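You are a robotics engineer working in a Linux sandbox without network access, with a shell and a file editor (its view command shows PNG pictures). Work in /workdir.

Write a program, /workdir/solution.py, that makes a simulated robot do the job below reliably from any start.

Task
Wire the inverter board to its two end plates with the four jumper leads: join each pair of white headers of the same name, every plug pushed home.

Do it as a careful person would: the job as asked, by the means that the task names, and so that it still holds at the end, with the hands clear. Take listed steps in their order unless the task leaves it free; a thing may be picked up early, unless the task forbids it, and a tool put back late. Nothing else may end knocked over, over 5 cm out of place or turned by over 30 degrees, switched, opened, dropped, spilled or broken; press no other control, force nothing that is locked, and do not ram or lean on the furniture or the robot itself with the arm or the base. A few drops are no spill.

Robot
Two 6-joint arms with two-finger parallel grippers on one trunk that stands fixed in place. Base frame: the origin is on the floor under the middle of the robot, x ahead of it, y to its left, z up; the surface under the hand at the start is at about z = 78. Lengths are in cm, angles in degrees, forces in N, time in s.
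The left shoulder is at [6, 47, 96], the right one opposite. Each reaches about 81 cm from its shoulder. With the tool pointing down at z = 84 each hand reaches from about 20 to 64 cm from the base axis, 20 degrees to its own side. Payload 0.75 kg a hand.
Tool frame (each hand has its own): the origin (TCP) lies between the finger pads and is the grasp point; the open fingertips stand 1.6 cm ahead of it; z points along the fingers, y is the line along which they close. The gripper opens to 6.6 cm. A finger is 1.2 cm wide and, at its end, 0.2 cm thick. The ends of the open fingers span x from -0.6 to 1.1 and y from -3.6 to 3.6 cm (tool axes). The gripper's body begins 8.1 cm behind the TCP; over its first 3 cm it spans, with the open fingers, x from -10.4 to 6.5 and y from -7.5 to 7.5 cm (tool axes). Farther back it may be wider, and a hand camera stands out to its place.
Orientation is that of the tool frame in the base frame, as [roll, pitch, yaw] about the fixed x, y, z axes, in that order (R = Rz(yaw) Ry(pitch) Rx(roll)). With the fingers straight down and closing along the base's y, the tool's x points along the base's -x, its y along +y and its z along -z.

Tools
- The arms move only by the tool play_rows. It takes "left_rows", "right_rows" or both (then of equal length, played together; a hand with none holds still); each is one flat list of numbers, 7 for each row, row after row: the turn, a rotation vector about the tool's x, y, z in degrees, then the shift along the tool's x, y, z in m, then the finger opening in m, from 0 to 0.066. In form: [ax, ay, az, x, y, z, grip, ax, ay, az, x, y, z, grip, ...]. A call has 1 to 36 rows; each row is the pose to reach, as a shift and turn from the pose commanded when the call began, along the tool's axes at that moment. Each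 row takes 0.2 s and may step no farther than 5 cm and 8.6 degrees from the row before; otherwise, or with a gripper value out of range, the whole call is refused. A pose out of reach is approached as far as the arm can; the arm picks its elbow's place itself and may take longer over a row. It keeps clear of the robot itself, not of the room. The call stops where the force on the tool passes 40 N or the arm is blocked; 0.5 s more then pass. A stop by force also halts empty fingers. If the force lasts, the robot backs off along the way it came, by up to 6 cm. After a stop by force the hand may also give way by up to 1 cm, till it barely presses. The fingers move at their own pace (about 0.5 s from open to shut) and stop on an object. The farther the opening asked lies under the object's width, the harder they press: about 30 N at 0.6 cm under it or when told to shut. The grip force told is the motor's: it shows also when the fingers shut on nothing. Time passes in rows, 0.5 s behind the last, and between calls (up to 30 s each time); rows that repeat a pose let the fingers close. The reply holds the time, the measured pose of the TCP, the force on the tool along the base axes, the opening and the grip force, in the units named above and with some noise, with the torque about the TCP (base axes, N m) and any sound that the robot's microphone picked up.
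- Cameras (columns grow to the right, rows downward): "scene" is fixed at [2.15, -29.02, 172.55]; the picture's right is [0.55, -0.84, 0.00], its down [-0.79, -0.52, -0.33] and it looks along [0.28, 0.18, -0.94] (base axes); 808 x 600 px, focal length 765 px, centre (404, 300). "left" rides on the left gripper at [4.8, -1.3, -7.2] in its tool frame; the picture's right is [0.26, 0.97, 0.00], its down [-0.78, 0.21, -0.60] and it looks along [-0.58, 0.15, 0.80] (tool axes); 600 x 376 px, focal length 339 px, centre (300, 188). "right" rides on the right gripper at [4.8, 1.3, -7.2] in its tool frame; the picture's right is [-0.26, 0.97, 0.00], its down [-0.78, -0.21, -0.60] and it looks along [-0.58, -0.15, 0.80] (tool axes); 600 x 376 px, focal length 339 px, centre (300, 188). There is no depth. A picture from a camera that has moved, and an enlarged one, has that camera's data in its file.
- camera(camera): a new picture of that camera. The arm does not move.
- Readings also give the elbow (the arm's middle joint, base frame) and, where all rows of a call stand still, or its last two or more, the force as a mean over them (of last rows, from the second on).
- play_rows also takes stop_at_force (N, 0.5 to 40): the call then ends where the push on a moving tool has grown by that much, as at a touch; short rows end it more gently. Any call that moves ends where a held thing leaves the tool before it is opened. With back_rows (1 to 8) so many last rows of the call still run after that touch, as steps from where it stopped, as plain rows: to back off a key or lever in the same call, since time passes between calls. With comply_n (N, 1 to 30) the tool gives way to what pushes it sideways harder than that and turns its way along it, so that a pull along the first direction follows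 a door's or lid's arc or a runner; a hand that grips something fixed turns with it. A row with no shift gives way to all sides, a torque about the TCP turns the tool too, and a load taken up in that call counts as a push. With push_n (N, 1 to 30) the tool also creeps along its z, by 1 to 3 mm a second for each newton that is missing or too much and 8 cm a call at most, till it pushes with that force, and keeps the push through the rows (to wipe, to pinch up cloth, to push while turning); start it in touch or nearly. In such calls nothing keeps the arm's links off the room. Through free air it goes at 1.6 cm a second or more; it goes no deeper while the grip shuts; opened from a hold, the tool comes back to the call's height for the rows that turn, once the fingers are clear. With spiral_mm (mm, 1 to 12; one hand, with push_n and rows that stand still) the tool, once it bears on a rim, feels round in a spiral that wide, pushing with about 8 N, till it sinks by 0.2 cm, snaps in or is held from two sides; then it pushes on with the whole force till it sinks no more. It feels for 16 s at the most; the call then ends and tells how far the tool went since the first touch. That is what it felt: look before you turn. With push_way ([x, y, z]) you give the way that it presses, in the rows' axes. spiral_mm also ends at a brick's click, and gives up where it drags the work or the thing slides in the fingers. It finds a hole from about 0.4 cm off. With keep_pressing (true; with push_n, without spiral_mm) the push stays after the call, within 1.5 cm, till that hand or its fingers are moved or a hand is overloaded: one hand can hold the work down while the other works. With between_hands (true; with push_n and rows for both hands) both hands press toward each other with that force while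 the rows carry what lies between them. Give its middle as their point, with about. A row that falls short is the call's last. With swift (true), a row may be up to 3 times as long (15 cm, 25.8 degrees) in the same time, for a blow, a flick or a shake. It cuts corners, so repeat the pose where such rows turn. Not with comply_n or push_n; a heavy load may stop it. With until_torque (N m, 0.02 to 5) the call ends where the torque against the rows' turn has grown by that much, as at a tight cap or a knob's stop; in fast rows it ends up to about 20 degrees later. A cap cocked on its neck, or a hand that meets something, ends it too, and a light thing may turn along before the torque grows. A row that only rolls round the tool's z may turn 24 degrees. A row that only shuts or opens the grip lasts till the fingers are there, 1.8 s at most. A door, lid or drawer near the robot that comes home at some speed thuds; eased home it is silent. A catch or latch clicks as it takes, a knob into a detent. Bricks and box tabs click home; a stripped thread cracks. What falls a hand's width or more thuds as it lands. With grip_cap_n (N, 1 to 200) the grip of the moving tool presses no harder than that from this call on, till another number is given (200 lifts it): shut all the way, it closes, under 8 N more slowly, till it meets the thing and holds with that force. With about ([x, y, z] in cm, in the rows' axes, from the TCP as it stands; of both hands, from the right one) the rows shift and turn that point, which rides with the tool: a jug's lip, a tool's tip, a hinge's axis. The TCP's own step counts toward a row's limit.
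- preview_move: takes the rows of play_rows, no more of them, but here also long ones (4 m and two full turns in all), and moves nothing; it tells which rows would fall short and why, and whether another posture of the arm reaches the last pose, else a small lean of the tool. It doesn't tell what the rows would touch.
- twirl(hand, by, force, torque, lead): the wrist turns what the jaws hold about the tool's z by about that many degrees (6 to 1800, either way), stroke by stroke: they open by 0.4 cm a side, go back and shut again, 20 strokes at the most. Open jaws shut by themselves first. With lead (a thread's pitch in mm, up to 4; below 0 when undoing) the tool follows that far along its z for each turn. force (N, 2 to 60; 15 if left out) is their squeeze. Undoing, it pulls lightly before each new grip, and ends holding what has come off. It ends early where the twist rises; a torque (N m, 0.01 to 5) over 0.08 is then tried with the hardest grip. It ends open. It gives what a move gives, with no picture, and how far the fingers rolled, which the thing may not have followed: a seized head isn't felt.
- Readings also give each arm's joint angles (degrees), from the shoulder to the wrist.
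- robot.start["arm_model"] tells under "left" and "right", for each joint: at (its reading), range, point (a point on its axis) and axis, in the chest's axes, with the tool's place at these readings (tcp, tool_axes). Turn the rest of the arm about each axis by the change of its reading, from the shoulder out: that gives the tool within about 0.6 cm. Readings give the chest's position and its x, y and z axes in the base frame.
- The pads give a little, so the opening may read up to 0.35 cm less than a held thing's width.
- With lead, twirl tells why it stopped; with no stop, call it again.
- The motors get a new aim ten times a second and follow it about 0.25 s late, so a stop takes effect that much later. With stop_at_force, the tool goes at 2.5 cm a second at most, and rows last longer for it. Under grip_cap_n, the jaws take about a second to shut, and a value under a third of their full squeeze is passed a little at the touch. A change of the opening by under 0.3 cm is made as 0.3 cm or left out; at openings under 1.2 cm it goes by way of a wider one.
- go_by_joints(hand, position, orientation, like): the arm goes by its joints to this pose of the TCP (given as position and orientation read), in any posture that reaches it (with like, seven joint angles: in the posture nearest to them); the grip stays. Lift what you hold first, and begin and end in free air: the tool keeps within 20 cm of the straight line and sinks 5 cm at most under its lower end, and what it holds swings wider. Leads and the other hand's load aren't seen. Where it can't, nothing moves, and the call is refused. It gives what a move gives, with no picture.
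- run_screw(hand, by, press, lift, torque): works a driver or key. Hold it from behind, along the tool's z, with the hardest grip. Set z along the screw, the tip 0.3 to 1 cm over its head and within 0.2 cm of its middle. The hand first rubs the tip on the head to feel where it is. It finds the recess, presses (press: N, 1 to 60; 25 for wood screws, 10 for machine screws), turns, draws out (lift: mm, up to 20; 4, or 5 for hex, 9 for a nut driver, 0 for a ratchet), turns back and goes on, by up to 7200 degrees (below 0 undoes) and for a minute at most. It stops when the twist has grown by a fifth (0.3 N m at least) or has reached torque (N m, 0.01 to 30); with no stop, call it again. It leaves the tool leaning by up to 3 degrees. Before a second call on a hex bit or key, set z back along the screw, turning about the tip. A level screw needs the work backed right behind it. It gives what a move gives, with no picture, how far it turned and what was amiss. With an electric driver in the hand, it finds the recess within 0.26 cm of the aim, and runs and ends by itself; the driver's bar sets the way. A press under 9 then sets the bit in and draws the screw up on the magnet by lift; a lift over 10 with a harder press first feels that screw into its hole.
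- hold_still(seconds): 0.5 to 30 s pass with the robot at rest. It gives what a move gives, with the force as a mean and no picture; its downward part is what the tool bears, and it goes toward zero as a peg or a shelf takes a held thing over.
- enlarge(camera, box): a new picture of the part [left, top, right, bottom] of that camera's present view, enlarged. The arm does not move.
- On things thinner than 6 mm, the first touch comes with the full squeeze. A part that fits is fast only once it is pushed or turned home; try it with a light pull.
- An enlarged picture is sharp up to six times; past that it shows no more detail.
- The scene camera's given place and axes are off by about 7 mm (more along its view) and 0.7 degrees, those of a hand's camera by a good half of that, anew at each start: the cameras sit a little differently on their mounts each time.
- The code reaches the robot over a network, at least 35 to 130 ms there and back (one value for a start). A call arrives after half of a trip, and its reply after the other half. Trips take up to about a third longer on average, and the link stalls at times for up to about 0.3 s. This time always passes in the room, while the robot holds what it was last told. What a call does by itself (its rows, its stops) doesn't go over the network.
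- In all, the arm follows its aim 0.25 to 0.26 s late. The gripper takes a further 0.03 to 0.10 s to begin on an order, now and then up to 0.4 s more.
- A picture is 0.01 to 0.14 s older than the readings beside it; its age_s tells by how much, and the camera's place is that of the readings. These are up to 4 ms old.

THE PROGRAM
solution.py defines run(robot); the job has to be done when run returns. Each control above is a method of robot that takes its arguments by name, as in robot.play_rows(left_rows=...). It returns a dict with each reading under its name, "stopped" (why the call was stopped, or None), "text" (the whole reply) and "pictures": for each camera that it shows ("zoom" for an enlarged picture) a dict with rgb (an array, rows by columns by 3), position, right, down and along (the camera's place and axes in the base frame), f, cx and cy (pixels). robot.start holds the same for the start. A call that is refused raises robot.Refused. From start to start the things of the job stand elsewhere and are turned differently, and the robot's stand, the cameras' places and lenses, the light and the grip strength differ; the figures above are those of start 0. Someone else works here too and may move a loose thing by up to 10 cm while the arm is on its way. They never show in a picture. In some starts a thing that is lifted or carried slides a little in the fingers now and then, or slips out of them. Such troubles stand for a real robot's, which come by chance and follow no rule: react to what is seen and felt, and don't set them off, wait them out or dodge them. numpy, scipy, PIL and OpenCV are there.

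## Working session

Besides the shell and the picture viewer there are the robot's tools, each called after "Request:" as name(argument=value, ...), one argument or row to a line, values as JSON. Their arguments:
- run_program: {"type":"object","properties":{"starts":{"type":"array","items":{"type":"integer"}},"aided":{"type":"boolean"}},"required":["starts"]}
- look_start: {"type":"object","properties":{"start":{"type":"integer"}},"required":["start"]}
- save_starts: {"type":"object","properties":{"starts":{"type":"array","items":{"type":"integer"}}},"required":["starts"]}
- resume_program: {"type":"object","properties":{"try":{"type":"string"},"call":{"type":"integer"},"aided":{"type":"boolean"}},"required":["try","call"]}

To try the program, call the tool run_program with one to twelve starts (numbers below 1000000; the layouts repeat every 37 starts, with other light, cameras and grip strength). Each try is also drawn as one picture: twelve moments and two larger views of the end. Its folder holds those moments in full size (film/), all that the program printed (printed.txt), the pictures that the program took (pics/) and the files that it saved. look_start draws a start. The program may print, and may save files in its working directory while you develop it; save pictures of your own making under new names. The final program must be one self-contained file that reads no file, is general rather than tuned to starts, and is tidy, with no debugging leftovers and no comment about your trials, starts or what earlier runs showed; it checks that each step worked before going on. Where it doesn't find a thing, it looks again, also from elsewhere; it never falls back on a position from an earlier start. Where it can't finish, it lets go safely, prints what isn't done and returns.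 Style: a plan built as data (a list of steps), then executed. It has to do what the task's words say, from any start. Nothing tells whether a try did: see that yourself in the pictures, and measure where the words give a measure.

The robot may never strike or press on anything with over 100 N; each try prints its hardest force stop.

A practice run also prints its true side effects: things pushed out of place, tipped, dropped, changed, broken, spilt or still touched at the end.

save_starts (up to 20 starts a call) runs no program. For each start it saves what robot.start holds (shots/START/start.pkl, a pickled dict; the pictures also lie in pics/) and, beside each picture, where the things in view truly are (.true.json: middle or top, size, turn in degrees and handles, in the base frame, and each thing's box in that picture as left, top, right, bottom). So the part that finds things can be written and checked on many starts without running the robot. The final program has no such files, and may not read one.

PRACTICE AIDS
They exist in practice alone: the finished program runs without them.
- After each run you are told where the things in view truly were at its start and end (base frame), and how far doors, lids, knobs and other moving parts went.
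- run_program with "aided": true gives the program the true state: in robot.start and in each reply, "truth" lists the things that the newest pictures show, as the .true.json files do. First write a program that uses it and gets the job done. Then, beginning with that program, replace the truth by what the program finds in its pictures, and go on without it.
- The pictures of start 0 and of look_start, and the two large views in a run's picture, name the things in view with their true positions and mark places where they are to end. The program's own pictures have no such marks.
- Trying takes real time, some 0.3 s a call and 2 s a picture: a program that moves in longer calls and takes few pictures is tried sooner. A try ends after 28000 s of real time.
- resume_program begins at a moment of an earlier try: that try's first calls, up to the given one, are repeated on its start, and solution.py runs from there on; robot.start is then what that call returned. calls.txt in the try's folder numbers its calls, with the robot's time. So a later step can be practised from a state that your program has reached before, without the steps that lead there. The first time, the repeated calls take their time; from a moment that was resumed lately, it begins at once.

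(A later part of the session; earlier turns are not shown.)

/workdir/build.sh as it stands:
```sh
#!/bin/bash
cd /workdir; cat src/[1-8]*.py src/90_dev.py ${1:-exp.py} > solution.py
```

```bash
cd /workdir && cat src/72_take.py src/74_plug.py
```

```text
    # ---- taking a plug

    def plan_grasp(self, plug, opening, slot=None):
        """The best way to take a plug, so that it can go into a slot if one is given: cost, lean and easing."""
        hand, (fast, wires), to_jig = self.hand, self.obstacles(), inverse(self.jig)
        fingertips = np.vstack([finger_corners(opening, side, 1.0) for side in (1, -1)])
        flat, options = lies_flat(plug), []
        leans = (15, 0, -18, 30) if slot is None else (42, 44, 38, 33, 26) if flat else (48, 41, 55, 62, 70)
        for lean in leans:
            spare_there = room_there = 99
            if slot is not None:
                spare_there = self.spare(slot, lean)
                room_there = hand.room(to_jig @ self.header(slot) @ SEATED @ grasp(lean), FIXTURES)
            for easing in (0,) if flat else (0, 8, 16, 24):
                T = eased(plug, easing) @ grasp(lean)
                spare = min(hand.reach(T), hand.reach(T @ shift(-4.5 * Z)))
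                room = min(hand.room(to_jig @ T, fast), room_there)
                low = 0 if flat else place(T, fingertips)[:, 2].min() - lowest(plug) - 0.35
                cost = (abs(lean - leans[0]) / 25 + (easing / 16) ** 2 + (min(low, 0) / 0.2) ** 2
                        + 2 * max(0, 1.6 - room) ** 2 + 0.5 * max(0, 1 - hand.room(to_jig @ T, wires)) ** 2
                        + (max(0, 22 - spare) / 12) ** 2 + (max(0, 15 - spare_there) / 12) ** 2)
                options.append((cost if min(spare, spare_there) > 2 and room > 0 else np.inf, lean, easing))
        return min(options)

    def see_plug(self, plug, shape, reach, neighbours=()):
        """Find a plug again near where it was; other plugs near it help to tell it from them."""
        hand, wide = self.hand, reach > 1
        view = hand.look(plug[:3, 3], 1.5 if wide else 4.0)
        ray, starts = unit(plug[:3, 3] - view.eye), [plug]
        if wide:
            group = shape + [part for n, T in enumerate(neighbours) for part in moved(WIRED_PLUG, inverse(plug) @ T, n)]
            starts = [nudge(plug, np.r_[ray * depth, ray * np.radians(roll)]) for depth in (-1.3, 0, 1.3) for roll in (-8, 0, 8)]
            starts, reach = seek(view, group, starts, reach, 2), 0.4
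        starts = [nudge(T, np.r_[ray * depth, ray * np.radians(roll)]) for T in starts
                  for depth in (-0.5, 0, 0.5) for roll in (-6, 0, 6)]
        fits = [fit([view], shape, T, (1, 8), (0.15, 0.1, 0.06, 0.03, 0.02)) for T in seek(view, shape, starts, reach, 3)]
        best = max(fits, key=lambda f: f.merit)
        DBG('plug', view, shape, best, inverse(plug) @ best.pose)
        if best.score > 0.6 and best.support('stripe', 1.0) > 0.5:
            return best.pose
        if wide:
            raise Trouble('the plug is not where it was seen')
        return self.see_plug(plug, shape, 2.0)

    def see_held(self):
        """Measure how the plug sits in the fingers."""
        hand = self.hand
        self.feel_held()
        view = hand.look(place(hand.pose @ self.held, -0.1 * Z), 4.0)
        plug = view.tool @ self.held
        for pitches in ((0,), (-45, -30, -15, 0, 15, 30, 45)):
            starts = [plug @ turn_about(PIVOT, Y, pitch) for pitch in pitches]
            fits = [fit([view], PLUG, T, (0.3, (5, 10, 5)), (0.12, 0.08, 0.05, 0.03, 0.02), axes=plug[:3, :3])
                    for T in seek(view, PLUG, starts, 0.8, 3)]
            best = max(fits, key=lambda f: f.merit)
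            DBG('held', view, PLUG, best, inverse(plug) @ best.pose)
            if best.score > 0.55 and best.support('stripe') > 0.6:
                self.held = inverse(view.tool) @ best.pose
                return
        raise Trouble('the plug in the fingers cannot be made out')

    def feel_held(self):
        if self.hand.width < 0.55:
            self.held = None
            raise Trouble('the plug is not in the fingers')

    def take(self, plug, opening, slot=None, shape=WIRED_PLUG, neighbours=()):
        """Grip a plug; gives the pose that it was seen in last."""
        hand = self.hand

        def planned():
            cost, lean, easing = self.plan_grasp(plug, opening, slot)
            DBG('grasp', cost, lean, easing)
            if cost == np.inf:
                raise Trouble('the plug is out of reach')
            return lean, easing

        def tool(back):
            depth = 0.33 - 0.5 * abs(np.sin(np.radians(lean))) if lies_flat(plug) else 0.12
            return eased(plug, easing) @ grasp(lean, depth) @ inverse(hand.fingers) @ shift(-back * Z)

        lean, easing = planned()
        self.travel(tool(4.5), 3.0)
        if np.allclose(hand.fingers, np.eye(4)):
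            hand.find_fingers()
        plug = self.see_plug(plug, shape, 3.2, neighbours)
        lean, easing = planned()
        for _ in range(4):
            hand.go(tool(2.2), grip=opening, pace=1.0)
            plug, before = self.see_plug(plug, shape, 0.7), plug
            if gap(plug, before)[0] < 0.35:
                break
        hand.land(tool(0), tool(2.2))
        for tries in range(4):
            plug = self.see_plug(plug, shape, 0.5)
            miss = offset(hand.pose, tool(0))[:3]
            excess = np.abs(miss @ plug[:3, :3]) / [0.17, 0.35, 0.2]
            DBG('landed', -miss @ plug[:3, :3])
            if excess.max() < (1 if tries < 3 else 2):
                break
            if tries == 3 or excess[1] > 2:
                raise Trouble('the fingers do not get round the plug')
            hand.go(shift(0.5 * tries * miss) @ tool(0), pace=0.2)
        self.held, self.origin = inverse(hand.pose) @ eased(plug, easing), (hand.pose, plug)
        hand.set_grip(0.0)
        DBG('grip', hand.width, hand.reply[hand.side + '_grasp_force'])
        self.feel_held()
        return plug

    def carry(self, T, via=(), pace=1.0):
        """Move with the plug in the fingers."""
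        self.hand.go(T, via, pace=pace)
        self.feel_held()

    def let_go(self):
        hand = self.hand
        hand.relax()
        hand.set_grip(max(2.0, min(hand.width, 3.0)))
        self.held = None
        hand.go(hand.pose @ shift(-2.5 * Z), pace=1.0)

    def put_back(self):
        """Put the held plug down where it was taken; a loose lead is drawn out straight on the way."""
        hand = self.hand
        try:
            if self.held is not None and hand.width > 0.55:
                tool, plug = self.origin
                tool = shift((max(lowest(plug) - lowest(tool @ self.held), 0) + 0.1) * Z) @ tool
                here, there = place(hand.pose, hand.TIP), place(tool, hand.TIP)
                via = [here + 2 * Z, [min(here[0], self.jig[0, 3] - 5), here[1], here[2] + 3], there + 3 * Z]
                hand.relax()
                if lies_flat(plug):
                    self.carry(shift(9 * (Z - plug[:3, 2])) @ tool, [*via[:2], via[1] + 8 * Z], pace=2.0)
                    via = [there + 1.5 * Z - 2 * plug[:3, 2]]
                self.carry(tool, via, pace=1.5)
                self.let_go()
        finally:
            self.held = None

    # ---- plugging in

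    def held_lean(self):
        return np.degrees(np.arctan2(self.held[2, 2], -self.held[2, 0]))

    def cocked(self, tip, upright=False):
        """The tool pose that has the nose's tip there, with its far outer corner the lowest, or else upright.

        Where the plug has turned in the fingers, the tool follows it no farther than its least lean.
        """
        sign = self.hand.sign
        tip = np.multiply(tip, [1, sign, 1])
        short = self.least_lean - self.held_lean()
        if upright:
            tilt = frame(SEATED[:3, :3]) @ turn_about(PIVOT - NOSE_TIP, Y, max(short, 0))
        else:
            tilt = turn(Y, max(9, short)) @ turn(X, -6 * sign) @ frame(SEATED[:3, :3])
        return self.target @ shift(tip) @ tilt @ shift(-NOSE_TIP) @ inverse(self.held)

    def find_least_lean(self):
        """The flattest that the tool may lie with the plug in the header."""
        for lean in range(20, 70, 2):
            T = self.target @ SEATED @ grasp(lean)
            if self.hand.reach(T) > 6 and self.hand.room(inverse(self.jig) @ T, FIXTURES) > 0.5:
                return lean
        raise Trouble('the header is out of reach')

    def see_header(self, slot, back, wide):
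        """Measure the header's pose from so far back along the line of sight; tells whether it was found."""
        hand, shape = self.hand, jig_shape(SLOTS[slot], self.plugged)
        near = self.cocked([0, 0, 0.4])
        self.carry(shift(back * unit((near @ hand.camera)[:3, 3] - place(self.target, -0.5 * Z))) @ near)
        if hand.unsure:
            hand.renew_aim()
        if wide:
            self.see_held()
        views = [hand.look()] + ([] if wide else [hand.look(place(self.target, -0.5 * Z), 2.5)])
        for view, corners in itertools.product(views, (PLUG_BODY, PLUG_NOSE)):
            view.hide(place(view.tool @ self.held, corners))
        ray = unit(self.target[:3, 3] - views[0].eye)
        spread = (-2, -1, 0, 1, 2) if wide else (0,)
        starts = [nudge(self.target, np.r_[ray * 0.8 * i, ray * np.radians(2.5 * j)]) for i in spread for j in spread]
        best = max((fit(views[:1], shape, T, (1, 3), (0.2, 0.15, 0.1, 0.06, 0.03))
                    for T in seek(views[0], shape, starts, 2.8 if wide else 0.8, 4)), key=lambda f: f.score)
        if not wide:
            best = fit(views, shape, best.pose, (0.5, 1), (0.05, 0.03, 0.02))
        DBG('header', views[-1], shape, best, inverse(self.target) @ best.pose, best.spread[:3])
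        if best.score > 0.68:
            self.target = best.pose
        return best.score > 0.68

    def find_header(self, slot):
        """Find the header in a wide search, then measure it from nearer."""
        for back in 7, 9, 5:
            if self.see_header(slot, back, True) and self.see_header(slot, 5, False):
                return
        raise Trouble('the header is not where it was seen')

    def see_mating(self, depth=0.03):
        """Measure the held plug and the header in one picture; gives the nose's tip in the header's frame."""
        hand = self.hand
        self.feel_held()
        view = hand.look((place(self.target, -0.9 * Z) + place(hand.pose @ self.held, -0.8 * Z)) / 2, 2.8)
        plug = view.tool @ self.held
        shape = [PLUG[0], PLUG[2], Part('nose', PLUG_NOSE, behind=['body'], keep=lambda p: place(
            inverse(self.target) @ plug, p)[:, 2] > 0.45)]
        for pitches in (0,), (-24, -12, 0, 12, 24):
            starts = seek(view, shape, [plug @ turn_about(PIVOT, Y, pitch) for pitch in pitches], 0.6, 2)
            held = max((fit([view], shape, T, (0.15, (3, 6, 3)), (0.1, 0.06, 0.04, 0.02), axes=plug[:3, :3])
                        for T in starts), key=lambda f: f.merit)
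            if held.score > 0.7:
                break
        DBG('mating', view, shape, held, inverse(plug) @ held.pose)
        if held.support('stripe') < 0.5:
            raise Trouble('the plug in the fingers cannot be made out')
        self.held = inverse(view.tool) @ held.pose
        for corners in PLUG_BODY, PLUG_NOSE:
            view.hide(place(held.pose, corners))
        header = self.fit_header(view, self.target, 0.4, (0.3, 0.3, depth), 0.2)
        if header.score < 0.85:
            header = max(header, self.fit_header(view, self.target, 1.2, (1, 1, 0.2), 2), key=lambda f: f.score)
        if header.score > 0.75:
            self.target = header.pose
        DBG('tip', place(inverse(self.target) @ held.pose, NOSE_TIP), show(inverse(self.target) @ held.pose @ inverse(SEATED))[3:], header.score, round(self.held_lean()), hand.force)
        return place(inverse(self.target) @ held.pose, NOSE_TIP) * [1, hand.sign, 1]

    @staticmethod
    def fit_header(view, header, reach, *sigma):
        """One header, moved mostly across the line of sight."""
        shape = [Part('header', HEADER)]
        return fit([view], shape, seek(view, shape, [header], reach)[0], sigma, (0.08, 0.05, 0.03, 0.02),
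                   prior=header, axes=axes_from(Y, header[:3, 3] - view.eye))

    def held_tilt(self):
        """Degrees by which the held plug's top leans away from the robot."""
        return -np.degrees(self.target[:3, 0] @ self.hand.pose[:3, :3] @ self.held[:3, 2])

    def push(self, tip, force, upright=False, rows=4):
        """Bring the nose's tip toward a place, pushing with this force; tells whether a snap was heard."""
        force = self.target[:3, :3] @ np.multiply(force, [1, self.hand.sign, 1])
        point = place(self.held, PIVOT if upright else NOSE_TIP)
        return 'snap' in self.hand.bear(self.cocked(tip, upright), force, point, rows)['text']

    def enter(self, bias):
        """Dip a corner of the nose into the mouth, slide it to the mouth's far wall and let it sink.

        bias is how far to aim off, learnt from the misses. Gives the place of the tip, or None.
        """
        start = np.array([-0.17, -0.04, 0.0])
        for height in 0.8, 0.6, 0.6, 0.6:
            self.carry(self.cocked(start + bias + height * Z), pace=0.8)
            miss = np.abs(self.see_mating() - start - bias)[:2].max()
            if miss < 0.2:
                break
        if miss > 0.55:
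            raise Astray('the wire holds the plug back')
        self.push(start + bias, [0, 0, -1.0], rows=5)
        tip = self.see_mating()
        if tip[2] > 0.12:
            self.push(start + bias - 0.1 * Z, [0, 0, -2.0])
            tip = self.see_mating()
        lean = self.held_lean()
        for force in 0.8, 1.4, 2.0, 2.6:
            if tip[2] < -0.15 and np.abs(tip[:2]).max() < 0.3:
                return tip
            if not (-0.5 < tip[0] < (0.12 if tip[2] < 0.05 else -0.06) and -0.3 < tip[1] < (0.25 if force < 1 else 0.1)):
                bias[:2] += 0.4 * (start - tip)[:2] * (force < 1)
                return None
            short = [tip[0] < 0.02 and tip[2] > -0.1 and self.held_lean() > lean - 2.5, tip[1] < -0.06]
            if any(short):
                self.push([min(tip[0] + 0.15 * short[0], 0.03), 0, -0.1], [force * short[0], (force + 0.7) * short[1], -0.7], rows=3)
            self.push([min(tip[0] + 0.1 * short[0], 0), 0, -0.3], [0, 0, -2.0], rows=2)
            tip = self.see_mating()
            if not any(short):
                break
        return tip if tip[2] < 0.03 and abs(tip[1]) < 0.08 and abs(tip[0]) < 0.25 else None

    def right_plug(self, tip):
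        """Stand the plug up in the mouth; tells whether it is in. A pull turns it back between the fingers."""
        for pull in 0, 2, 3.5:
            self.push([np.clip(tip[0], -0.15, 0.05), 0, -0.4], [-pull, 0, -2.5], True, 6)
            tip = self.see_mating()
            if tip[2] > -0.05 or self.held_tilt() < 5:
                break
        if tip[2] > -0.17 or np.abs(tip[:2]).max() > 0.3:
            return False
        ray = place(inverse(self.target), (self.hand.pose @ self.hand.camera)[:3, 3])
        self.target = self.target @ shift(ray * tip[0] / ray[0])
        return True

    def push_in(self):
        """Push the plug home, with the tool's slope kept and the plug drawn upright."""
        self.least_lean, snapped = max(self.least_lean, self.held_lean() - 2), False
        for force in PUSHES:
            snapped |= self.push([0, 0, -0.9], [-np.clip(0.5 * self.held_tilt(), -2, 3), 0, -force], True, 3)
            depth = -self.see_mating(0.005)[2]
            DBG('pushed', force, snapped)
            if depth > 0.83 and (snapped or force > 15):
                break

    def see_seat(self, header, reach):
        """How far the plug in a header stands over its seat, or None where there is none; and the header's pose."""
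        hand, found = self.hand, []
        distance = gap(hand.pose @ hand.camera, header)[0]
        view = hand.look(header[:3, 3], float(np.clip(0.3 * distance / max(reach, 1), 1.5, 6)))
        for height in np.arange(0, 0.95, 0.1):
            T = shift(height * Z) @ SEATED
            shape = [Part('header', HEADER, behind=['body']), Part('body', place(T, PLUG_BODY), behind=['header']),
                     Part('stripe', place(T, STRIPE), sign=-1, facing=-X)]
            start = seek(view, shape, [header], reach)[0]
            found.append((fit([view], shape, start, (0.5, 4), (0.12, 0.08, 0.05, 0.03, 0.02)), height, shape))
        best, height, shape = max(found, key=lambda entry: entry[0].score)
        face = np.array([[(0.43, y, z) for z in np.linspace(-0.7, -0.15, 5)] for y in (0, -0.34, 0.34)])
        shades = lookup(view.channels[GREEN], view.pixels(place(best.pose @ shift(height * Z) @ SEATED, face))).mean(1)
        DBG('seat', view, shape, best, inverse(header) @ best.pose, height, [f[0].score for f in found[:4]], list(shades))
        if best.score > 0.6 and shades[0] < 0.92 * shades[1:].min():
            return height, best.pose
        return None, header

    def press_home(self, height):
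        """Press a plug that is part way in on its top, with the fingertips astride the wire."""
        hand = self.hand
        corner = place(hand.fingers, [0.75, 0, 1.6])
        axes = (self.target @ SEATED @ grasp(max(self.find_least_lean(), 46)) @ inverse(hand.fingers))[:3, :3]

        def tool(above, ahead=0.0):
            return frame(axes, place(self.target, [ahead, 0, 1.078 + above]) - axes @ corner)

        hand.go(tool(height + 1.2, -1.8), grip=1.4, pace=1.0)
        hand.go(tool(height + 0.6), pace=0.5)
        hand.set_grip(0.5)
        self.target = self.see_seat(self.target, 0.6)[1]
        hand.go(tool(height + 0.2), pace=0.2)
        for force in 6, 13, 20, 26, 32:
            snapped = 'snap' in hand.bear(tool(0), -force * Z, corner, 3)['text']
            DBG('pressed', force, snapped, place(inverse(self.target) @ hand.pose, corner), hand.force)
            if snapped:
                break
        hand.relax()
        hand.go(shift(0.3 * Z) @ hand.pose, pace=0.3)
        hand.set_grip(2.0)
        hand.go(tool(0.8, -2.2), pace=1.0)

    def plug_in(self, slot):
        """Put the held plug, which is near the header, into it and see that it is home."""
        hand, bias = self.hand, np.zeros(3)
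        self.target = self.header(slot)
        self.least_lean = self.find_least_lean()
        self.find_header(slot)
        for attempt in range(1, 11):
            tip = self.enter(bias)
            if tip is not None and self.right_plug(tip):
                break
            hand.relax()
            self.carry(shift(0.9 * Z) @ hand.pose, pace=0.4)
            if attempt % 3 == 0:
                self.find_header(slot)
        else:
            raise Trouble('the plug does not enter the header')
        self.push_in()
        self.plugged[slot] = False
        self.let_go()
        self.jig = levelled(self.target) @ shift(-SLOTS[slot] * Y)
        self.seat(slot)

    def seat(self, slot):
        """With the hand before the header: see that its plug is home, and press it home if it is not."""
        hand, presses, misses = self.hand, 0, 0
        while True:
            height, self.target = self.see_seat(self.target, 0.6 + misses)
            if height is None and misses < 2:
                misses += 1
                hand.go(shift(Z) @ hand.pose @ shift(-1.5 * Z), pace=1.0)
            elif height is not None and height > 0.15 and presses < 2:
                presses += 1
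                self.press_home(height)
            else:
                break
        hand.go(hand.pose @ shift(-2.5 * Z), pace=1.5)
        if height is None:
            del self.plugged[slot]
            raise Trouble('the plug has not stayed in the header')
        self.plugged[slot] = height < 0.15

    def revisit(self, slot):
        """Go to a header whose plug may not be home, and see to it."""
        self.target = self.header(slot)
        self.travel(self.target @ SEATED @ grasp(46) @ shift(-5 * Z), 2.0)
        self.target = self.see_seat(self.target, 3.0)[1]
        self.seat(slot)

    def inspect(self):
        """Look along this side's headers; gives the slots whose plugs are not seen to be home."""
        for veer, slant in FACINGS:
            jig = self.face_headers(veer, slant)[1]
            if jig is not None:
                heights = {slot: self.see_seat(jig @ shift(SLOTS[slot] * Y), 0.6)[0] for slot in self.slots if slot in self.plugged}
                return [slot for slot, height in heights.items() if height is None or height > 0.15]
        raise Trouble('the headers are not where they were seen')

    def pull_out(self, slot):
        """Take a plug out of its header again."""
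        hand = self.hand
        self.jig = levelled(self.take(self.header(slot) @ SEATED, 2.0, slot, SEATED_PLUG) @ inverse(SEATED)) @ shift(-SLOTS[slot] * Y)
        tool, flat = hand.pose, self.header(slot) @ frame(axes_from(Z, hand.sign * Y), [-8, 6 * hand.sign, 0.5 - RIM])
        self.origin = flat @ grasp(40) @ inverse(hand.fingers), flat
        for force in PUSHES:
            hand.bear(shift(0.6 * Z) @ tool, force * Z, place(self.held, PIVOT), 3)
            DBG('pulled', force, offset(tool, hand.pose)[:3], hand.width)
            if hand.pose[2, 3] - tool[2, 3] > 0.7:
                break
        else:
            self.let_go()
            raise Trouble('the plug does not come out')
        self.carry(shift(3 * Z) @ tool)
        del self.plugged[slot]
        self.see_held()
```

```bash
cd /workdir && cat src/76_ends.py src/80_plan.py; cat t11.py; cat tr.sh; cat lib.py
```

```text
    # ---- the two ends of a lead

    def see_leads(self, *standpoint):
        """The loose leads, in the jig's frame."""
        self.stand_by(*standpoint)
        area = place(self.jig, list(itertools.product(range(-16, 3, 2), range(-38, 39, 2), [-RIM])))
        view = self.hand.scan(area, 3)
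        found = fit_jig(view, self.jig, self.slots, 3.0, self.plugged)
        DBG('jig', view, jig_shape(0, self.plugged), found, found.pose)
        jig = found.pose if len(found.slots) >= 5 else self.search_jig(view)
        if jig is None:
            raise Trouble('the jig was not found')
        return find_leads(view, jig)

    def better_place(self, plug, others, slot):
        """The best place to drag a lead to by this plug, for taking it from there: cost and pose."""
        options = [(np.inf, None)]
        for veer, far in itertools.product((-20, 0, 20), (6, 10, 14, 18)):
            T = turn_about(plug[:3, 3], Z, veer) @ plug @ shift(far * Z)
            if -14 < T[0, 3] < -4.5 and abs(T[1, 3]) < 31:
                crowded = max(0, 2.4 - np.linalg.norm(others - T[:2, 3], axis=1).min())
                options.append((self.plan_grasp(self.jig @ T, 2.2, slot)[0] + 0.04 * far + abs(veer) / 40 + 3 * crowded, T))
        return min(options, key=lambda option: option[0])

    def choose_plug(self, leads, slot, count):
        """The best plug to begin with, if it can be of the count leads that lie farthest to this side.

        Gives its lead, its pose, the opening that fits round it, and where it has to be dragged first, if at all.
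        """
        sign, options = self.hand.sign, []
        for rank, lead in enumerate(sorted(leads, key=lambda lead: -sign * lead.wire[:, 1].mean())):
            others = np.vstack([other.course for other in leads if other is not lead] + [[[99, 99]]])
            apart = np.linalg.norm(lead.course[:, None] - others, axis=2).min(1)
            for plug in lead.plugs:
                free = np.linalg.norm(others - place(plug, -0.6 * Z)[:2], axis=1).min()
                opening = float(np.clip(2 * free - 1.0, 1.6, 2.2))
                crossing = np.linalg.norm(lead.course[apart < 0.35] - plug[:2, 3], axis=1).min(initial=30)
                cost = (10 * bool(lead.under) + 4 * max(0, 1.7 - free) + 8 / (crossing + 3) + 3 * (plug[1, 2] * sign < 0)
                        - 0.03 * plug[0, 3] + 30 * (plug[2, 0] < 0.7) + 25 * (rank >= count))
                direct = self.plan_grasp(self.jig @ plug, opening, slot)[0]
                options.append((cost + direct, lead, plug, opening, None))
                if direct > 2 and rank < count:
                    there, T = self.better_place(plug, others, slot)
                    options.append((cost + 1 + there + self.plan_grasp(self.jig @ plug, opening)[0], lead, plug, opening, T))
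        DBG('options', [(round(float(o[0]), 2), o[2][:2, 3], o[4] is not None) for o in options if o[0] < 25])
        cost, *choice = min(options, key=lambda option: option[0], default=[np.inf])
        if cost == np.inf:
            raise Trouble('no loose lead was found within reach')
        return choice

    def drag(self, plug, T):
        """Draw the lead that is held by this plug along the bench, till the plug is at T; both in the jig's frame."""
        hand = self.hand
        tool = self.jig @ T @ inverse(self.jig @ plug) @ hand.pose
        self.carry(shift(1.5 * Z) @ hand.pose)
        self.carry(shift(1.5 * Z) @ tool, pace=1.5)
        self.carry(shift(0.4 * Z) @ tool)
        self.let_go()

    def stand_lead(self, slot, other, height):
        """Hold the lead up before its header, leaning toward the other one, and lower it till its far plug stands."""
        hand, header, toward = self.hand, self.header(slot), np.sign(SLOTS[other] - SLOTS[slot])

        def over(height, lean):
            return header @ shift([-7, 0, height]) @ turn(X, -lean * toward) @ SEATED @ inverse(self.held)

        lean = next((lean for lean in (25, 18, 12) if hand.reach(over(13, lean)) > 3), 6)
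        height = next((h for h in range(height, 13, -2) if hand.reach(over(h, lean)) > 3), 13)
        tip = place(hand.pose, hand.TIP)
        out = np.array([min(tip[0], header[0, 3] - 9), tip[1], tip[2] + 1])
        self.carry(over(height, lean), [out, [out[0], out[1], header[2, 3] + height]], pace=2.0)
        if height > 13:
            hand.wait(1.0)
            self.carry(over(13, lean))
        hand.renew_aim()
        hand.wait(1.0)
        self.carry(over(6, 0.6 * lean))
        DBG('truth')

    def first_end(self, slot, other, count, standpoint, patient):
        """Take a loose lead, stand its far plug in front of the jig and put its near plug into the header."""
        for _ in range(4):
            leads = self.see_leads(*standpoint)
            lead, plug, opening, better = self.choose_plug(leads, slot, count)
            if lead.under and patient:
                raise Covered('a lead of the other side lies on top')
            neighbours = [self.jig @ T for each in leads for T in each.plugs if 0.5 < gap(T, plug)[0] < 8]
            self.take(self.jig @ plug, opening, slot if better is None else None, WIRED_PLUG, neighbours)
            if better is None:
                break
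            self.drag(plug, better)
        else:
            raise Trouble('the lead does not come within reach')
        self.see_held()
        self.carry(shift(2 * Z) @ self.hand.pose)
        self.stand_lead(slot, other, 13 if plug[1, 2] * self.hand.sign > 0.5 else 21)
        self.plug_in(slot)

    def stand_again(self, slot, other):
        """Draw a lead's first plug, so that its far plug can be stood anew, and put it in again."""
        self.pull_out(slot)
        self.carry(shift(12 * Z) @ self.hand.pose, pace=1.5)
        self.stand_lead(slot, other, 21)
        self.plug_in(slot)

    def find_free_end(self, slot, first):
        """The pose of the plug at the other end of the wire that rises from header first toward this slot."""
        hand, toward = self.hand, np.sign(SLOTS[slot] - SLOTS[first])
        expected = np.array([-3.8, SLOTS[first] + 13.3 * toward, 1 - RIM])
        for veer, slant, distance in ((20, 50, 19), (0, 40, 24), (45, 45, 24), (-15, 58, 24), (60, 30, 28)):
            vantage = hand.vantage(place(self.jig, expected), place(turn(Z, -veer * hand.sign), X), slant, distance)
            if hand.reach(vantage) < 3:
                continue
            self.travel(vantage, OPEN)
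            view = hand.look()
            seen = fit_jig(view, self.jig, side_slots(SLOTS[first]), 3.0, self.plugged)
            DBG('jig', view, jig_shape(0, self.plugged), seen, seen.pose, seen.slots)
            jig = seen.pose if len(seen.slots) >= 3 and seen.score > 0.5 else self.jig
            for full in self.plugged:
                view.hide(place(jig @ shift(SLOTS[full] * Y) @ SEATED, np.vstack([PLUG_BODY, PLUG_NOSE])))
            middle, spots = place(jig, expected), []
            for T in seek(view, WIRED_PLUG, [frame(axes, middle) for axes in standing_attitudes(view, middle, toward)], 6, 150, 0.8):
                if len(spots) < 3 and all(np.linalg.norm(T[:3, 3] - spot) > 1.2 for spot in spots):
                    spots.append(T[:3, 3])
            for spot in spots:
                near = hand.look(spot, 3.5)
                found = find_standing(near, spot, toward, middle[2] - 1)
                if found is None:
                    continue
                plug = inverse(jig) @ found.pose
                DBG('ends', near, [found], plug[:3, 3])
                if found.score > 0.68 and found.support('stripe') > 0.6 and plug[2, 2] < -0.2 and plug[0, 3] < -2:
                    return self.jig @ plug
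        raise Astray("the lead's free plug was not found before the jig")

    def second_end(self, slot, first):
        """Put the free plug of the lead that is in header first into this one."""
        plug = self.find_free_end(slot, first)
        if self.plan_grasp(plug, 2.1, slot)[0] == np.inf:
            raise Astray("the lead's free plug is out of reach")
        self.jig = shift(offset(plug, self.take(plug, 2.1, slot))[:3]) @ self.jig
        self.see_held()
        self.carry(shift(3 * Z) @ self.hand.pose)
        self.plug_in(slot)


# ---------------------------------------------------------------- the job

SIDES = 'left', 'right'
ROUNDS = 2      # runs through the plan
TRIES = 3       # at one step in each round
STANDPOINTS = (-11.5, 36), (-14, 27), (-9, 42), (-7, 20)        # for the look at the leads, in the jig's frame

# Each step: what is done, on which side, and for which of that side's two leads.
PLAN = [('survey', 'left'), ('survey', 'right'),
        ('first_end', 'left', 0), ('second_end', 'left', 0), ('first_end', 'left', 1), ('second_end', 'left', 1),
        ('first_end', 'right', 0), ('second_end', 'right', 0), ('first_end', 'right', 1), ('second_end', 'right', 1),
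        ('inspect', 'right'), ('inspect', 'left')]


class Job:
    """The steps of the plan. Each does only what is still missing, with one hand while the other keeps clear."""

    def __init__(self, robot):
        self.pairs, self.plugged = {}, {}
        self.stations = {side: Station(Hand(robot, side), self.pairs, self.plugged) for side in SIDES}
        self.busy = list(self.stations.values())    # the hands that have not drawn back
        self.round = 0
        self.troubles = []                          # of the present step

    def turn_to(self, station):
        for other in self.busy:
            if other is not station:
                other.withdraw()
        self.busy = [station] if station else []
        return station

    def nearest(self, slot):
        """The hand to work at a header: that of its side, unless the other reaches it much better."""
        own, other = sorted(self.stations.values(), key=lambda station: slot not in station.slots)
        spare = [-1 if station.jig is None else max(station.spare(slot, 33), station.spare(slot, 44)) for station in (own, other)]
        return other if spare[0] < min(12, spare[1] - 5) else own

    def survey(self, side):
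        if side not in self.pairs:
            station = self.turn_to(self.stations[side])
            station.find_jig()
            station.read_labels()

    def first_end(self, side, number):
        begun = [any(slot in self.plugged for slot in pair) for pair in self.pairs[side]]
        if not begun[number]:
            standpoint = STANDPOINTS[(self.round + len(self.troubles)) % len(STANDPOINTS)]
            self.turn_to(self.stations[side]).first_end(*self.pairs[side][number], begun.count(False), standpoint, self.round == 0)

    def second_end(self, side, number):
        self.first_end(side, number)
        first, slot = sorted(self.pairs[side][number], key=lambda slot: slot not in self.plugged)
        if slot not in self.plugged:
            if self.troubles and (isinstance(self.troubles[-1], Astray) or len(self.troubles) == 2):
                self.turn_to(self.nearest(first)).stand_again(first, slot)
            self.turn_to(self.nearest(slot)).second_end(slot, first)

    def inspect(self, side):
        for slot in self.turn_to(self.stations[side]).inspect():
            self.turn_to(self.nearest(slot)).revisit(slot)

    def attempt(self, action, *what):
        """Do one step, beginning it afresh after a trouble; tells whether it is done."""
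        self.troubles = []
        while len(self.troubles) < TRIES and not any(isinstance(trouble, Covered) for trouble in self.troubles):
            try:
                for station in self.busy * bool(self.troubles):
                    station.back_off()
                getattr(self, action)(*what)
                return True
            except Trouble as trouble:
                print(f'{action} {what}: {trouble}')
                DBG('TROUBLE', str(trouble))
                self.troubles.append(trouble)
        self.turn_to(None)
        return False

    def undone(self):
        unread = [f'the headers on the {side} were not told apart' for side in SIDES if side not in self.pairs]
        return unread + [f'header {slot + 1} from the left has no plug that is home'
                         for slot in range(len(SLOTS)) if not self.plugged.get(slot)]


def run(robot):
    job = Job(robot)
    STATIONS.extend(job.stations.values())
    for job.round in range(ROUNDS):
        held_up = set()
        for action, side, *number in PLAN:
            if side not in held_up and not job.attempt(action, side, *number):
                held_up.add(side)
        if not job.undone():
            break
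    job.turn_to(None)
    for text in job.undone():
        print('not done:', text)
from lib import *
import builtins
for run in sorted(glob.glob('runs/035_*'))[:6]:
    run=run[5:]; calls=[int(l[1:l.index(']')]) for l in open(f'runs/{run}/trace.txt') if '] seat' in l]
    R=Replay(run); st={r[0]:r[1] for t,r in R.log if t=='state'}
    for n in calls:
        c=R.calls[n-1]; side=c['args']['camera']; a,b=st[n-1][side=='right']
        s=Station(Hand(R,side),{},{}); s.__dict__.update(a); s.hand.__dict__.update(b); R.n=n-1
        out=[]
        globals()['DBG']=lambda tag,view,shape,best,T,h,sc,sh: builtins.print(run,n,round(h,1),np.round(sc,2),np.round(sh),show(T))
        s.see_seat(s.target,0.6)
#!/bin/bash
# short digest of a trace
grep -v "mating\|\] jig\|\] face\|options\|truth\|\] plug 0.[89]\|\] header 0.[89]\|\] held 0.[89]\|fingers 0.9" runs/$1/trace.txt | cut -c1-${2:-120}
import glob,pickle,sys
exec(''.join(open(f).read() for f in sorted(glob.glob('/workdir/src/[1-8]*.py'))+['/workdir/src/90_dev.py']))
from mont import montage
def load(run): return pickle.load(open(f'/workdir/runs/{run}/log.pkl','rb'))
def tagged(log,tag): return [r for t,r in log if t==tag]
def rectify(view,x0,x1,y0,y1,z=78.15,k=30):
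    ys=np.arange(y1,y0,-1/k); xs=np.arange(x1,x0,-1/k)
    P=np.stack(np.broadcast_arrays(xs[:,None],ys[None,:],z),-1)
    return lookup(view.rgb,view.pixels(P))[:,:,::-1].clip(0,255).astype(np.uint8)
def decoded(r):
    r=dict(r)
    if 'pictures' in r:
        r['pictures']={c:{**p,'rgb':(cv2.imdecode(p['rgb'],1)[:,:,::-1].copy() if np.ndim(p['rgb'])<3 else p['rgb'])} for c,p in r['pictures'].items()}
    return r
class End(Exception): pass
class Replay:
    """plays a log back; after call n the next reply is that of call n+1"""
    class Refused(Exception): pass
    def __init__(s,run,n=0):
        s.log=load(run); s.start=s.log[0][1]; s.calls=[r for t,r in s.log[1:] if isinstance(r,dict) and 'call' in r]; s.n=n; s.tag=''
    def __getattr__(s,name):
        def call(**kw):
            if s.n>=len(s.calls): raise End()
            r=s.calls[s.n]; s.n+=1
            if r['name']!=name: raise End(f'call {s.n}: {r["name"]} != {name}')
            return decoded(r)
        return call
    def hand(s,side,n):
        """a Hand as it stood after call n"""
        h=Hand(s,side); r=[c for c in s.calls[:n] if side+'_position' in c]
        if r: h.read(r[-1]); h.aim=h.q.copy()
        s.n=n
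        return h
def scatter(panels,name,cols=3,size=(420,300)):
    """panels: list of (title, [(x,y,colour,line)])"""
    ims=[]
    for title,series in panels:
        W,H=size; im=np.full((H,W,3),255,np.uint8)
        xs=np.concatenate([np.ravel(s[0]) for s in series]); ys=np.concatenate([np.ravel(s[1]) for s in series])
        x0,x1,y0,y1=np.nanmin(xs),np.nanmax(xs)+1e-9,np.nanmin(ys),np.nanmax(ys)+1e-9
        P=lambda x,y:(int(45+(x-x0)/(x1-x0)*(W-55)),int(H-22-(y-y0)/(y1-y0)*(H-45)))
        if x0<0<x1: cv2.line(im,P(0,y0),P(0,y1),(200,200,200))
        if y0<0<y1: cv2.line(im,P(x0,0),P(x1,0),(200,200,200))
        for k,s in enumerate(series):
            col=[(200,0,0),(0,0,220),(0,150,0),(0,0,0),(200,0,200),(0,160,220)][k%6]
            pts=[P(x,y) for x,y in zip(s[0],s[1]) if np.isfinite(x+y)]
            for p in pts: cv2.circle(im,p,2,col,-1)
            if len(s)>2: cv2.polylines(im,[np.array(pts)],False,col)
        for t,p in ((title,(50,14)),(f'{x0:.2f}',(40,H-5)),(f'{x1:.2f}',(W-50,H-5)),(f'{y0:.2f}',(0,H-24)),(f'{y1:.2f}',(0,28))): cv2.putText(im,t,p,0,0.42,(0,0,0),1)
        ims.append(im)
    while len(ims)%cols: ims.append(ims[0]*0+255)
    cv2.imwrite(name,np.vstack([np.hstack(ims[i:i+cols]) for i in range(0,len(ims),cols)]))
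def stations(run,n):
    R=Replay(run,n); state=next(r[1] for t,r in R.log if t=='state' and r[0]==n); out=[]
    R.n=0; R.calls={c['call']:c for c in R.calls}; R.calls=[R.calls.get(i+1) for i in range(max(R.calls))]; R.n=n
    for side,(a,b) in zip(('left','right'),state):
        s=Station(Hand(R,side),{},{}); s.__dict__.update(a); s.hand.__dict__.update(b); out.append(s)
    return R,out
def crop(im,u,size=120,k=2.5): return cv2.resize(cv2.getRectSubPix(im,(size,size),tuple(map(float,u))),None,fx=k,fy=k)
def sheet(ims,name,cols=4):
    ims=list(ims)
    while len(ims)%cols: ims.append(ims[0]*0)
    cv2.imwrite(name,np.vstack([np.hstack(ims[i:i+cols]) for i in range(0,len(ims),cols)]))
```

```bash
cd /workdir && ./build.sh && python -c "import solution" && ls runs | tail -12 && grep -c seat runs/035_*/trace.txt; df -h . | tail -1; du -sh runs
```

```text
032_start0
033_start0
033_start1
033_start4
033_start5
034_start4
035_start0
035_start1
035_start4
035_start5
035_start7
035_start8
runs/035_start0/trace.txt:9
runs/035_start1/trace.txt:8
runs/035_start4/trace.txt:4
runs/035_start5/trace.txt:6
runs/035_start7/trace.txt:5
runs/035_start8/trace.txt:3
/dev/vda        252G  3.4G   78G   5% /
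1.9G	runs
```

Request:
run_program(
  starts=[0,1,4,5],
)

```text
start 0: the program ran to its end; ended at 466 s after 407 calls; force stops 0; side effects: none; picture: runs/036_start0/film.png
truly, at the start (base frame, cm): jumper lead middle [28.3, 3.2, 78.2]; white jumper plug middle [27.5, 13.7, 78.4], turned -176.0 degrees; white jumper plug middle [29.1, -7.2, 78.4], turned 4.0 degrees; jumper lead middle [31.2, -34.7, 78.2]; white jumper plug middle [28.7, -24.5, 78.4], turned -167.0 degrees; white jumper plug middle [33.6, -44.9, 78.4], turned 13.0 degrees; jumper lead middle [30.4, -0.9, 78.2]; white jumper plug middle [29.8, 9.6, 78.4], turned -177.0 degrees; white jumper plug middle [31.0, -11.4, 78.4], turned 3.0 degrees; jumper lead middle [32.4, -29.9, 78.2]; white jumper plug middle [30.0, -19.7, 78.4], turned -167.0 degrees; white jumper plug middle [34.8, -40.1, 78.4], turned 13.0 degrees; wiring chart middle [53.1, -3.5, 84.2], turned -90.0 degrees; fan plate of the leaning inverter of the left stac middle [61.4, 1.1, 79.8], turned -90.0 degrees; ink pad middle [59.0, 13.8, 78.8], turned -90.0 degrees; fan rotor of the leaning inverter of the left stac middle [62.7, 1.1, 80.4], turned to 0.0 degrees (shut 0.0, open 360.0)
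truly, at the end (base frame, cm): jumper lead middle [39.4, 0.0, 85.6]; white jumper plug middle [38.8, 5.0, 80.7], turned -90.0 degrees; white jumper plug middle [38.8, -5.0, 80.7], turned -90.0 degrees; jumper lead middle [39.9, -26.0, 85.4]; white jumper plug middle [38.8, -21.0, 80.7], turned -90.0 degrees; white jumper plug middle [38.8, -31.0, 80.7], turned -89.0 degrees; jumper lead middle [39.3, -4.0, 85.6]; white jumper plug middle [38.8, 1.0, 80.7], turned -90.0 degrees; white jumper plug middle [38.8, -9.0, 80.7], turned -89.0 degrees; jumper lead middle [39.4, -21.9, 85.6]; white jumper plug middle [38.8, -17.0, 80.7], turned -90.0 degrees; white jumper plug middle [38.8, -27.0, 80.7], turned -89.0 degrees; ink pad middle [59.0, 13.8, 78.8], turned -90.0 degrees; red rocker switch of the inverter in work middle [61.8, -38.3, 79.8], turned to -11.0 degrees (shut -11.0, open 11.0); wiring chart middle [53.1, -3.5, 84.2], turned -90.0 degrees; outlet plate of the inverter in work middle [63.8, -41.5, 79.1], turned 90.0 degrees
truly, parts that move: fan rotor of the leaning inverter of the left stac turns from 0 (shut) to 360 (open) degrees: 0 at the start, 0 to 0 on the way, 0 at the end; red rocker switch of the inverter in work turns from -11 (shut) to 11 (open) degrees: -11 at the start, -11 to -11 on the way, -11 at the end

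start 1: the program ran to its end; ended at 443 s after 412 calls; force stops 0; side effects: none; picture: runs/036_start1/film.png
truly, at the start (base frame, cm): jumper lead middle [27.8, 11.8, 78.2]; white jumper plug middle [28.5, 22.3, 78.4], turned 176.0 degrees; white jumper plug middle [27.1, 1.4, 78.4], turned -4.0 degrees; jumper lead middle [26.6, -16.6, 78.2]; white jumper plug middle [26.5, -6.1, 78.4], turned -180.0 degrees; white jumper plug middle [26.6, -27.0, 78.4], turned 0.0 degrees; jumper lead middle [33.7, 13.2, 78.2]; white jumper plug middle [35.7, 23.5, 78.4], turned 169.0 degrees; white jumper plug middle [31.8, 2.9, 78.4], turned -11.0 degrees; jumper lead middle [33.5, -17.9, 78.2]; white jumper plug middle [30.4, -7.9, 78.4], turned -163.0 degrees; white jumper plug middle [36.6, -27.9, 78.4], turned 17.0 degrees; wiring chart middle [53.1, 6.5, 84.2], turned -90.0 degrees; route card middle [53.8, -13.0, 78.1], turned -87.0 degrees; terminal knob middle [57.8, 13.5, 79.1], turned -90.0 degrees; fan plate of the leaning inverter of the left stac middle [61.4, 11.1, 79.8], turned -90.0 degrees
truly, at the end (base frame, cm): jumper lead middle [39.6, 10.0, 85.5]; white jumper plug middle [38.8, 15.0, 80.7], turned -90.0 degrees; white jumper plug middle [38.8, 5.0, 80.8], turned -89.0 degrees; jumper lead middle [39.5, -15.8, 85.5]; white jumper plug middle [38.8, -11.0, 80.7], turned -90.0 degrees; white jumper plug middle [38.8, -21.0, 80.7], turned -90.0 degrees; jumper lead middle [39.4, 6.0, 85.6]; white jumper plug middle [38.8, 11.0, 80.7], turned -89.0 degrees; white jumper plug middle [38.8, 1.0, 80.7], turned -90.0 degrees; jumper lead middle [39.4, -11.9, 85.6]; white jumper plug middle [38.8, -7.0, 80.7], turned -90.0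 degrees; white jumper plug middle [38.8, -17.0, 80.7], turned -90.0 degrees; ink pad middle [59.0, 23.8, 78.8], turned -90.0 degrees; wiring chart middle [53.1, 6.5, 84.2], turned -90.0 degrees; red rocker switch of the inverter in work middle [61.8, -28.3, 79.8], turned to -11.0 degrees (shut -11.0, open 11.0); terminal knob middle [57.8, 13.5, 79.1], turned -90.0 degrees
truly, parts that move: red rocker switch of the inverter in work turns from -11 (shut) to 11 (open) degrees: -11 at the start, -11 to -11 on the way, -11 at the end

start 4: the program ran to its end; ended at 901 s after 735 calls; force stops 2, the hardest at 40 N; side effects: none; picture: runs/036_start4/film.png
truly, at the start (base frame, cm): jumper lead middle [42.8, -4.6, 78.2]; white jumper plug middle [44.8, 5.6, 78.4], turned 169.0 degrees; white jumper plug middle [40.7, -14.9, 78.4], turned -11.0 degrees; jumper lead middle [44.8, -27.2, 78.2]; white jumper plug middle [45.2, -16.7, 78.4], turned 178.0 degrees; white jumper plug middle [44.4, -37.6, 78.4], turned -2.0 degrees; jumper lead middle [48.2, 0.3, 78.2]; white jumper plug middle [47.9, 10.8, 78.4], turned -179.0 degrees; white jumper plug middle [48.5, -10.2, 78.4], turned 1.0 degrees; jumper lead middle [49.7, -31.1, 78.2]; white jumper plug middle [46.1, -21.2, 78.4], turned -160.0 degrees; white jumper plug middle [53.3, -40.9, 78.4], turned 20.0 degrees; wiring chart middle [68.1, -3.5, 84.2], turned -90.0 degrees; route card middle [68.8, -23.0, 78.1], turned -87.0 degrees; ink pad middle [74.0, 13.8, 78.8], turned -90.0 degrees
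truly, at the end (base frame, cm): jumper lead middle [54.8, -0.3, 85.4]; white jumper plug middle [53.8, 5.0, 80.7], turned -90.0 degrees; white jumper plug middle [53.8, -5.0, 80.7], turned -89.0 degrees; jumper lead middle [51.9, -17.0, 80.7]; white jumper plug middle [51.2, -6.7, 79.3], turned -89.0 degrees; white jumper plug middle [53.6, -26.6, 81.3], turned -51.0 degrees; jumper lead middle [45.4, 2.7, 78.6]; white jumper plug middle [50.7, 2.6, 79.2], turned -67.0 degrees; white jumper plug middle [50.0, 1.4, 78.6], turned -62.0 degrees; jumper lead middle [52.0, -28.0, 83.7]; white jumper plug middle [53.8, -21.0, 80.8], turned -90.0 degrees; white jumper plug middle [50.6, -34.5, 79.1], turned -69.0 degrees; ink pad middle [74.0, 13.8, 78.8], turned -90.0 degrees; wiring chart middle [68.1, -3.5, 84.2], turned -90.0 degrees; red rocker switch of the inverter in work middle [76.8, -38.3, 79.8], turned to -11.0 degrees (shut -11.0, open 11.0); outlet plate of the inverter in work middle [78.8, -41.5, 79.1], turned 90.0 degrees
truly, parts that move: red rocker switch of the inverter in work turns from -11 (shut) to 11 (open) degrees: -11 at the start, -11 to -11 on the way, -11 at the end; fan rotor of the leaning inverter of the left stac turns from 0 (shut) to 360 (open) degrees: 0 at the start, 0 to 0 on the way, 0 at the end; fan rotor of the flat inverter of the left stack turns from 0 (shut) to 360 (open) degrees: 0 at the start, 0 to 0 on the way, 0 at the end
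first_end ('left', 1): the left arm was stopped
second_end ('left', 1): the lead's free plug was not found before the jig
second_end ('left', 1): the plug does not come out
second_end ('left', 1): the lead's free plug was not found before the jig
first_end ('right', 0): the plug is not where it was seen
first_end ('right', 0): the plug is not where it was seen
second_end ('right', 1): the lead's free plug was not found before the jig
second_end ('right', 1): the plug does not come out
second_end ('right', 1): the right arm was stopped
second_end ('left', 1): the lead's free plug was not found before the jig
second_end ('left', 1): the left arm was stopped
second_end ('left', 1): the left hand cannot reach [46.1 -4.  88.6]
first_end ('right', 1): no loose lead was found within reach
first_end ('right', 1): no loose lead was found within reach
first_end ('right', 1): no loose lead was found within reach
not done: header 4 from the left has no plug that is home
not done: header 5 from the left has no plug that is home
not done: header 7 from the left has no plug that is home

start 5: the program ran to its end; ended at 504 s after 454 calls; force stops 0; side effects: none; picture: runs/036_start5/film.png
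truly, at the start (base frame, cm): jumper lead middle [40.3, 8.4, 78.2]; white jumper plug middle [40.3, 18.8, 78.4], turned 180.0 degrees; white jumper plug middle [40.3, -2.1, 78.4], turned 0.0 degrees; jumper lead middle [43.8, -16.3, 78.2]; white jumper plug middle [41.7, -6.0, 78.4], turned -169.0 degrees; white jumper plug middle [45.8, -26.6, 78.4], turned 11.0 degrees; jumper lead middle [44.3, 13.1, 78.2]; white jumper plug middle [46.8, 23.3, 78.4], turned 166.0 degrees; white jumper plug middle [41.8, 3.0, 78.4], turned -14.0 degrees; jumper lead middle [45.9, 0.9, 78.2]; white jumper plug middle [45.1, 11.4, 78.4], turned -176.0 degrees; white jumper plug middle [46.7, -9.5, 78.4], turned 4.0 degrees; route card middle [68.8, -8.0, 78.1], turned -87.0 degrees
truly, at the end (base frame, cm): jumper lead middle [54.4, 11.0, 85.6]; white jumper plug middle [53.8, 16.0, 80.7], turned -90.0 degrees; white jumper plug middle [53.8, 6.0, 80.7], turned -90.0 degrees; jumper lead middle [54.8, -11.0, 85.5]; white jumper plug middle [53.8, -6.0, 80.7], turned -90.0 degrees; white jumper plug middle [53.8, -16.0, 80.7], turned -90.0 degrees; jumper lead middle [54.6, 15.0, 85.5]; white jumper plug middle [53.8, 20.0, 80.7], turned -89.0 degrees; white jumper plug middle [53.8, 10.0, 80.7], turned -90.0 degrees; jumper lead middle [54.6, -7.0, 85.6]; white jumper plug middle [53.8, -2.0, 80.7], turned -90.0 degrees; white jumper plug middle [53.8, -12.0, 80.7], turned -90.0 degrees; ink pad middle [74.0, 28.8, 78.8], turned -90.0 degrees; red rocker switch of the inverter in work middle [76.8, -23.3, 79.8], turned to -11.0 degrees (shut -11.0, open 11.0); outlet plate of the inverter in work middle [78.8, -26.5, 79.1], turned 90.0 degrees
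truly, parts that move: red rocker switch of the inverter in work turns from -11 (shut) to 11 (open) degrees: -11 at the start, -11 to -11 on the way, -11 at the end
first_end ('left', 1): no loose lead was found within reach
```

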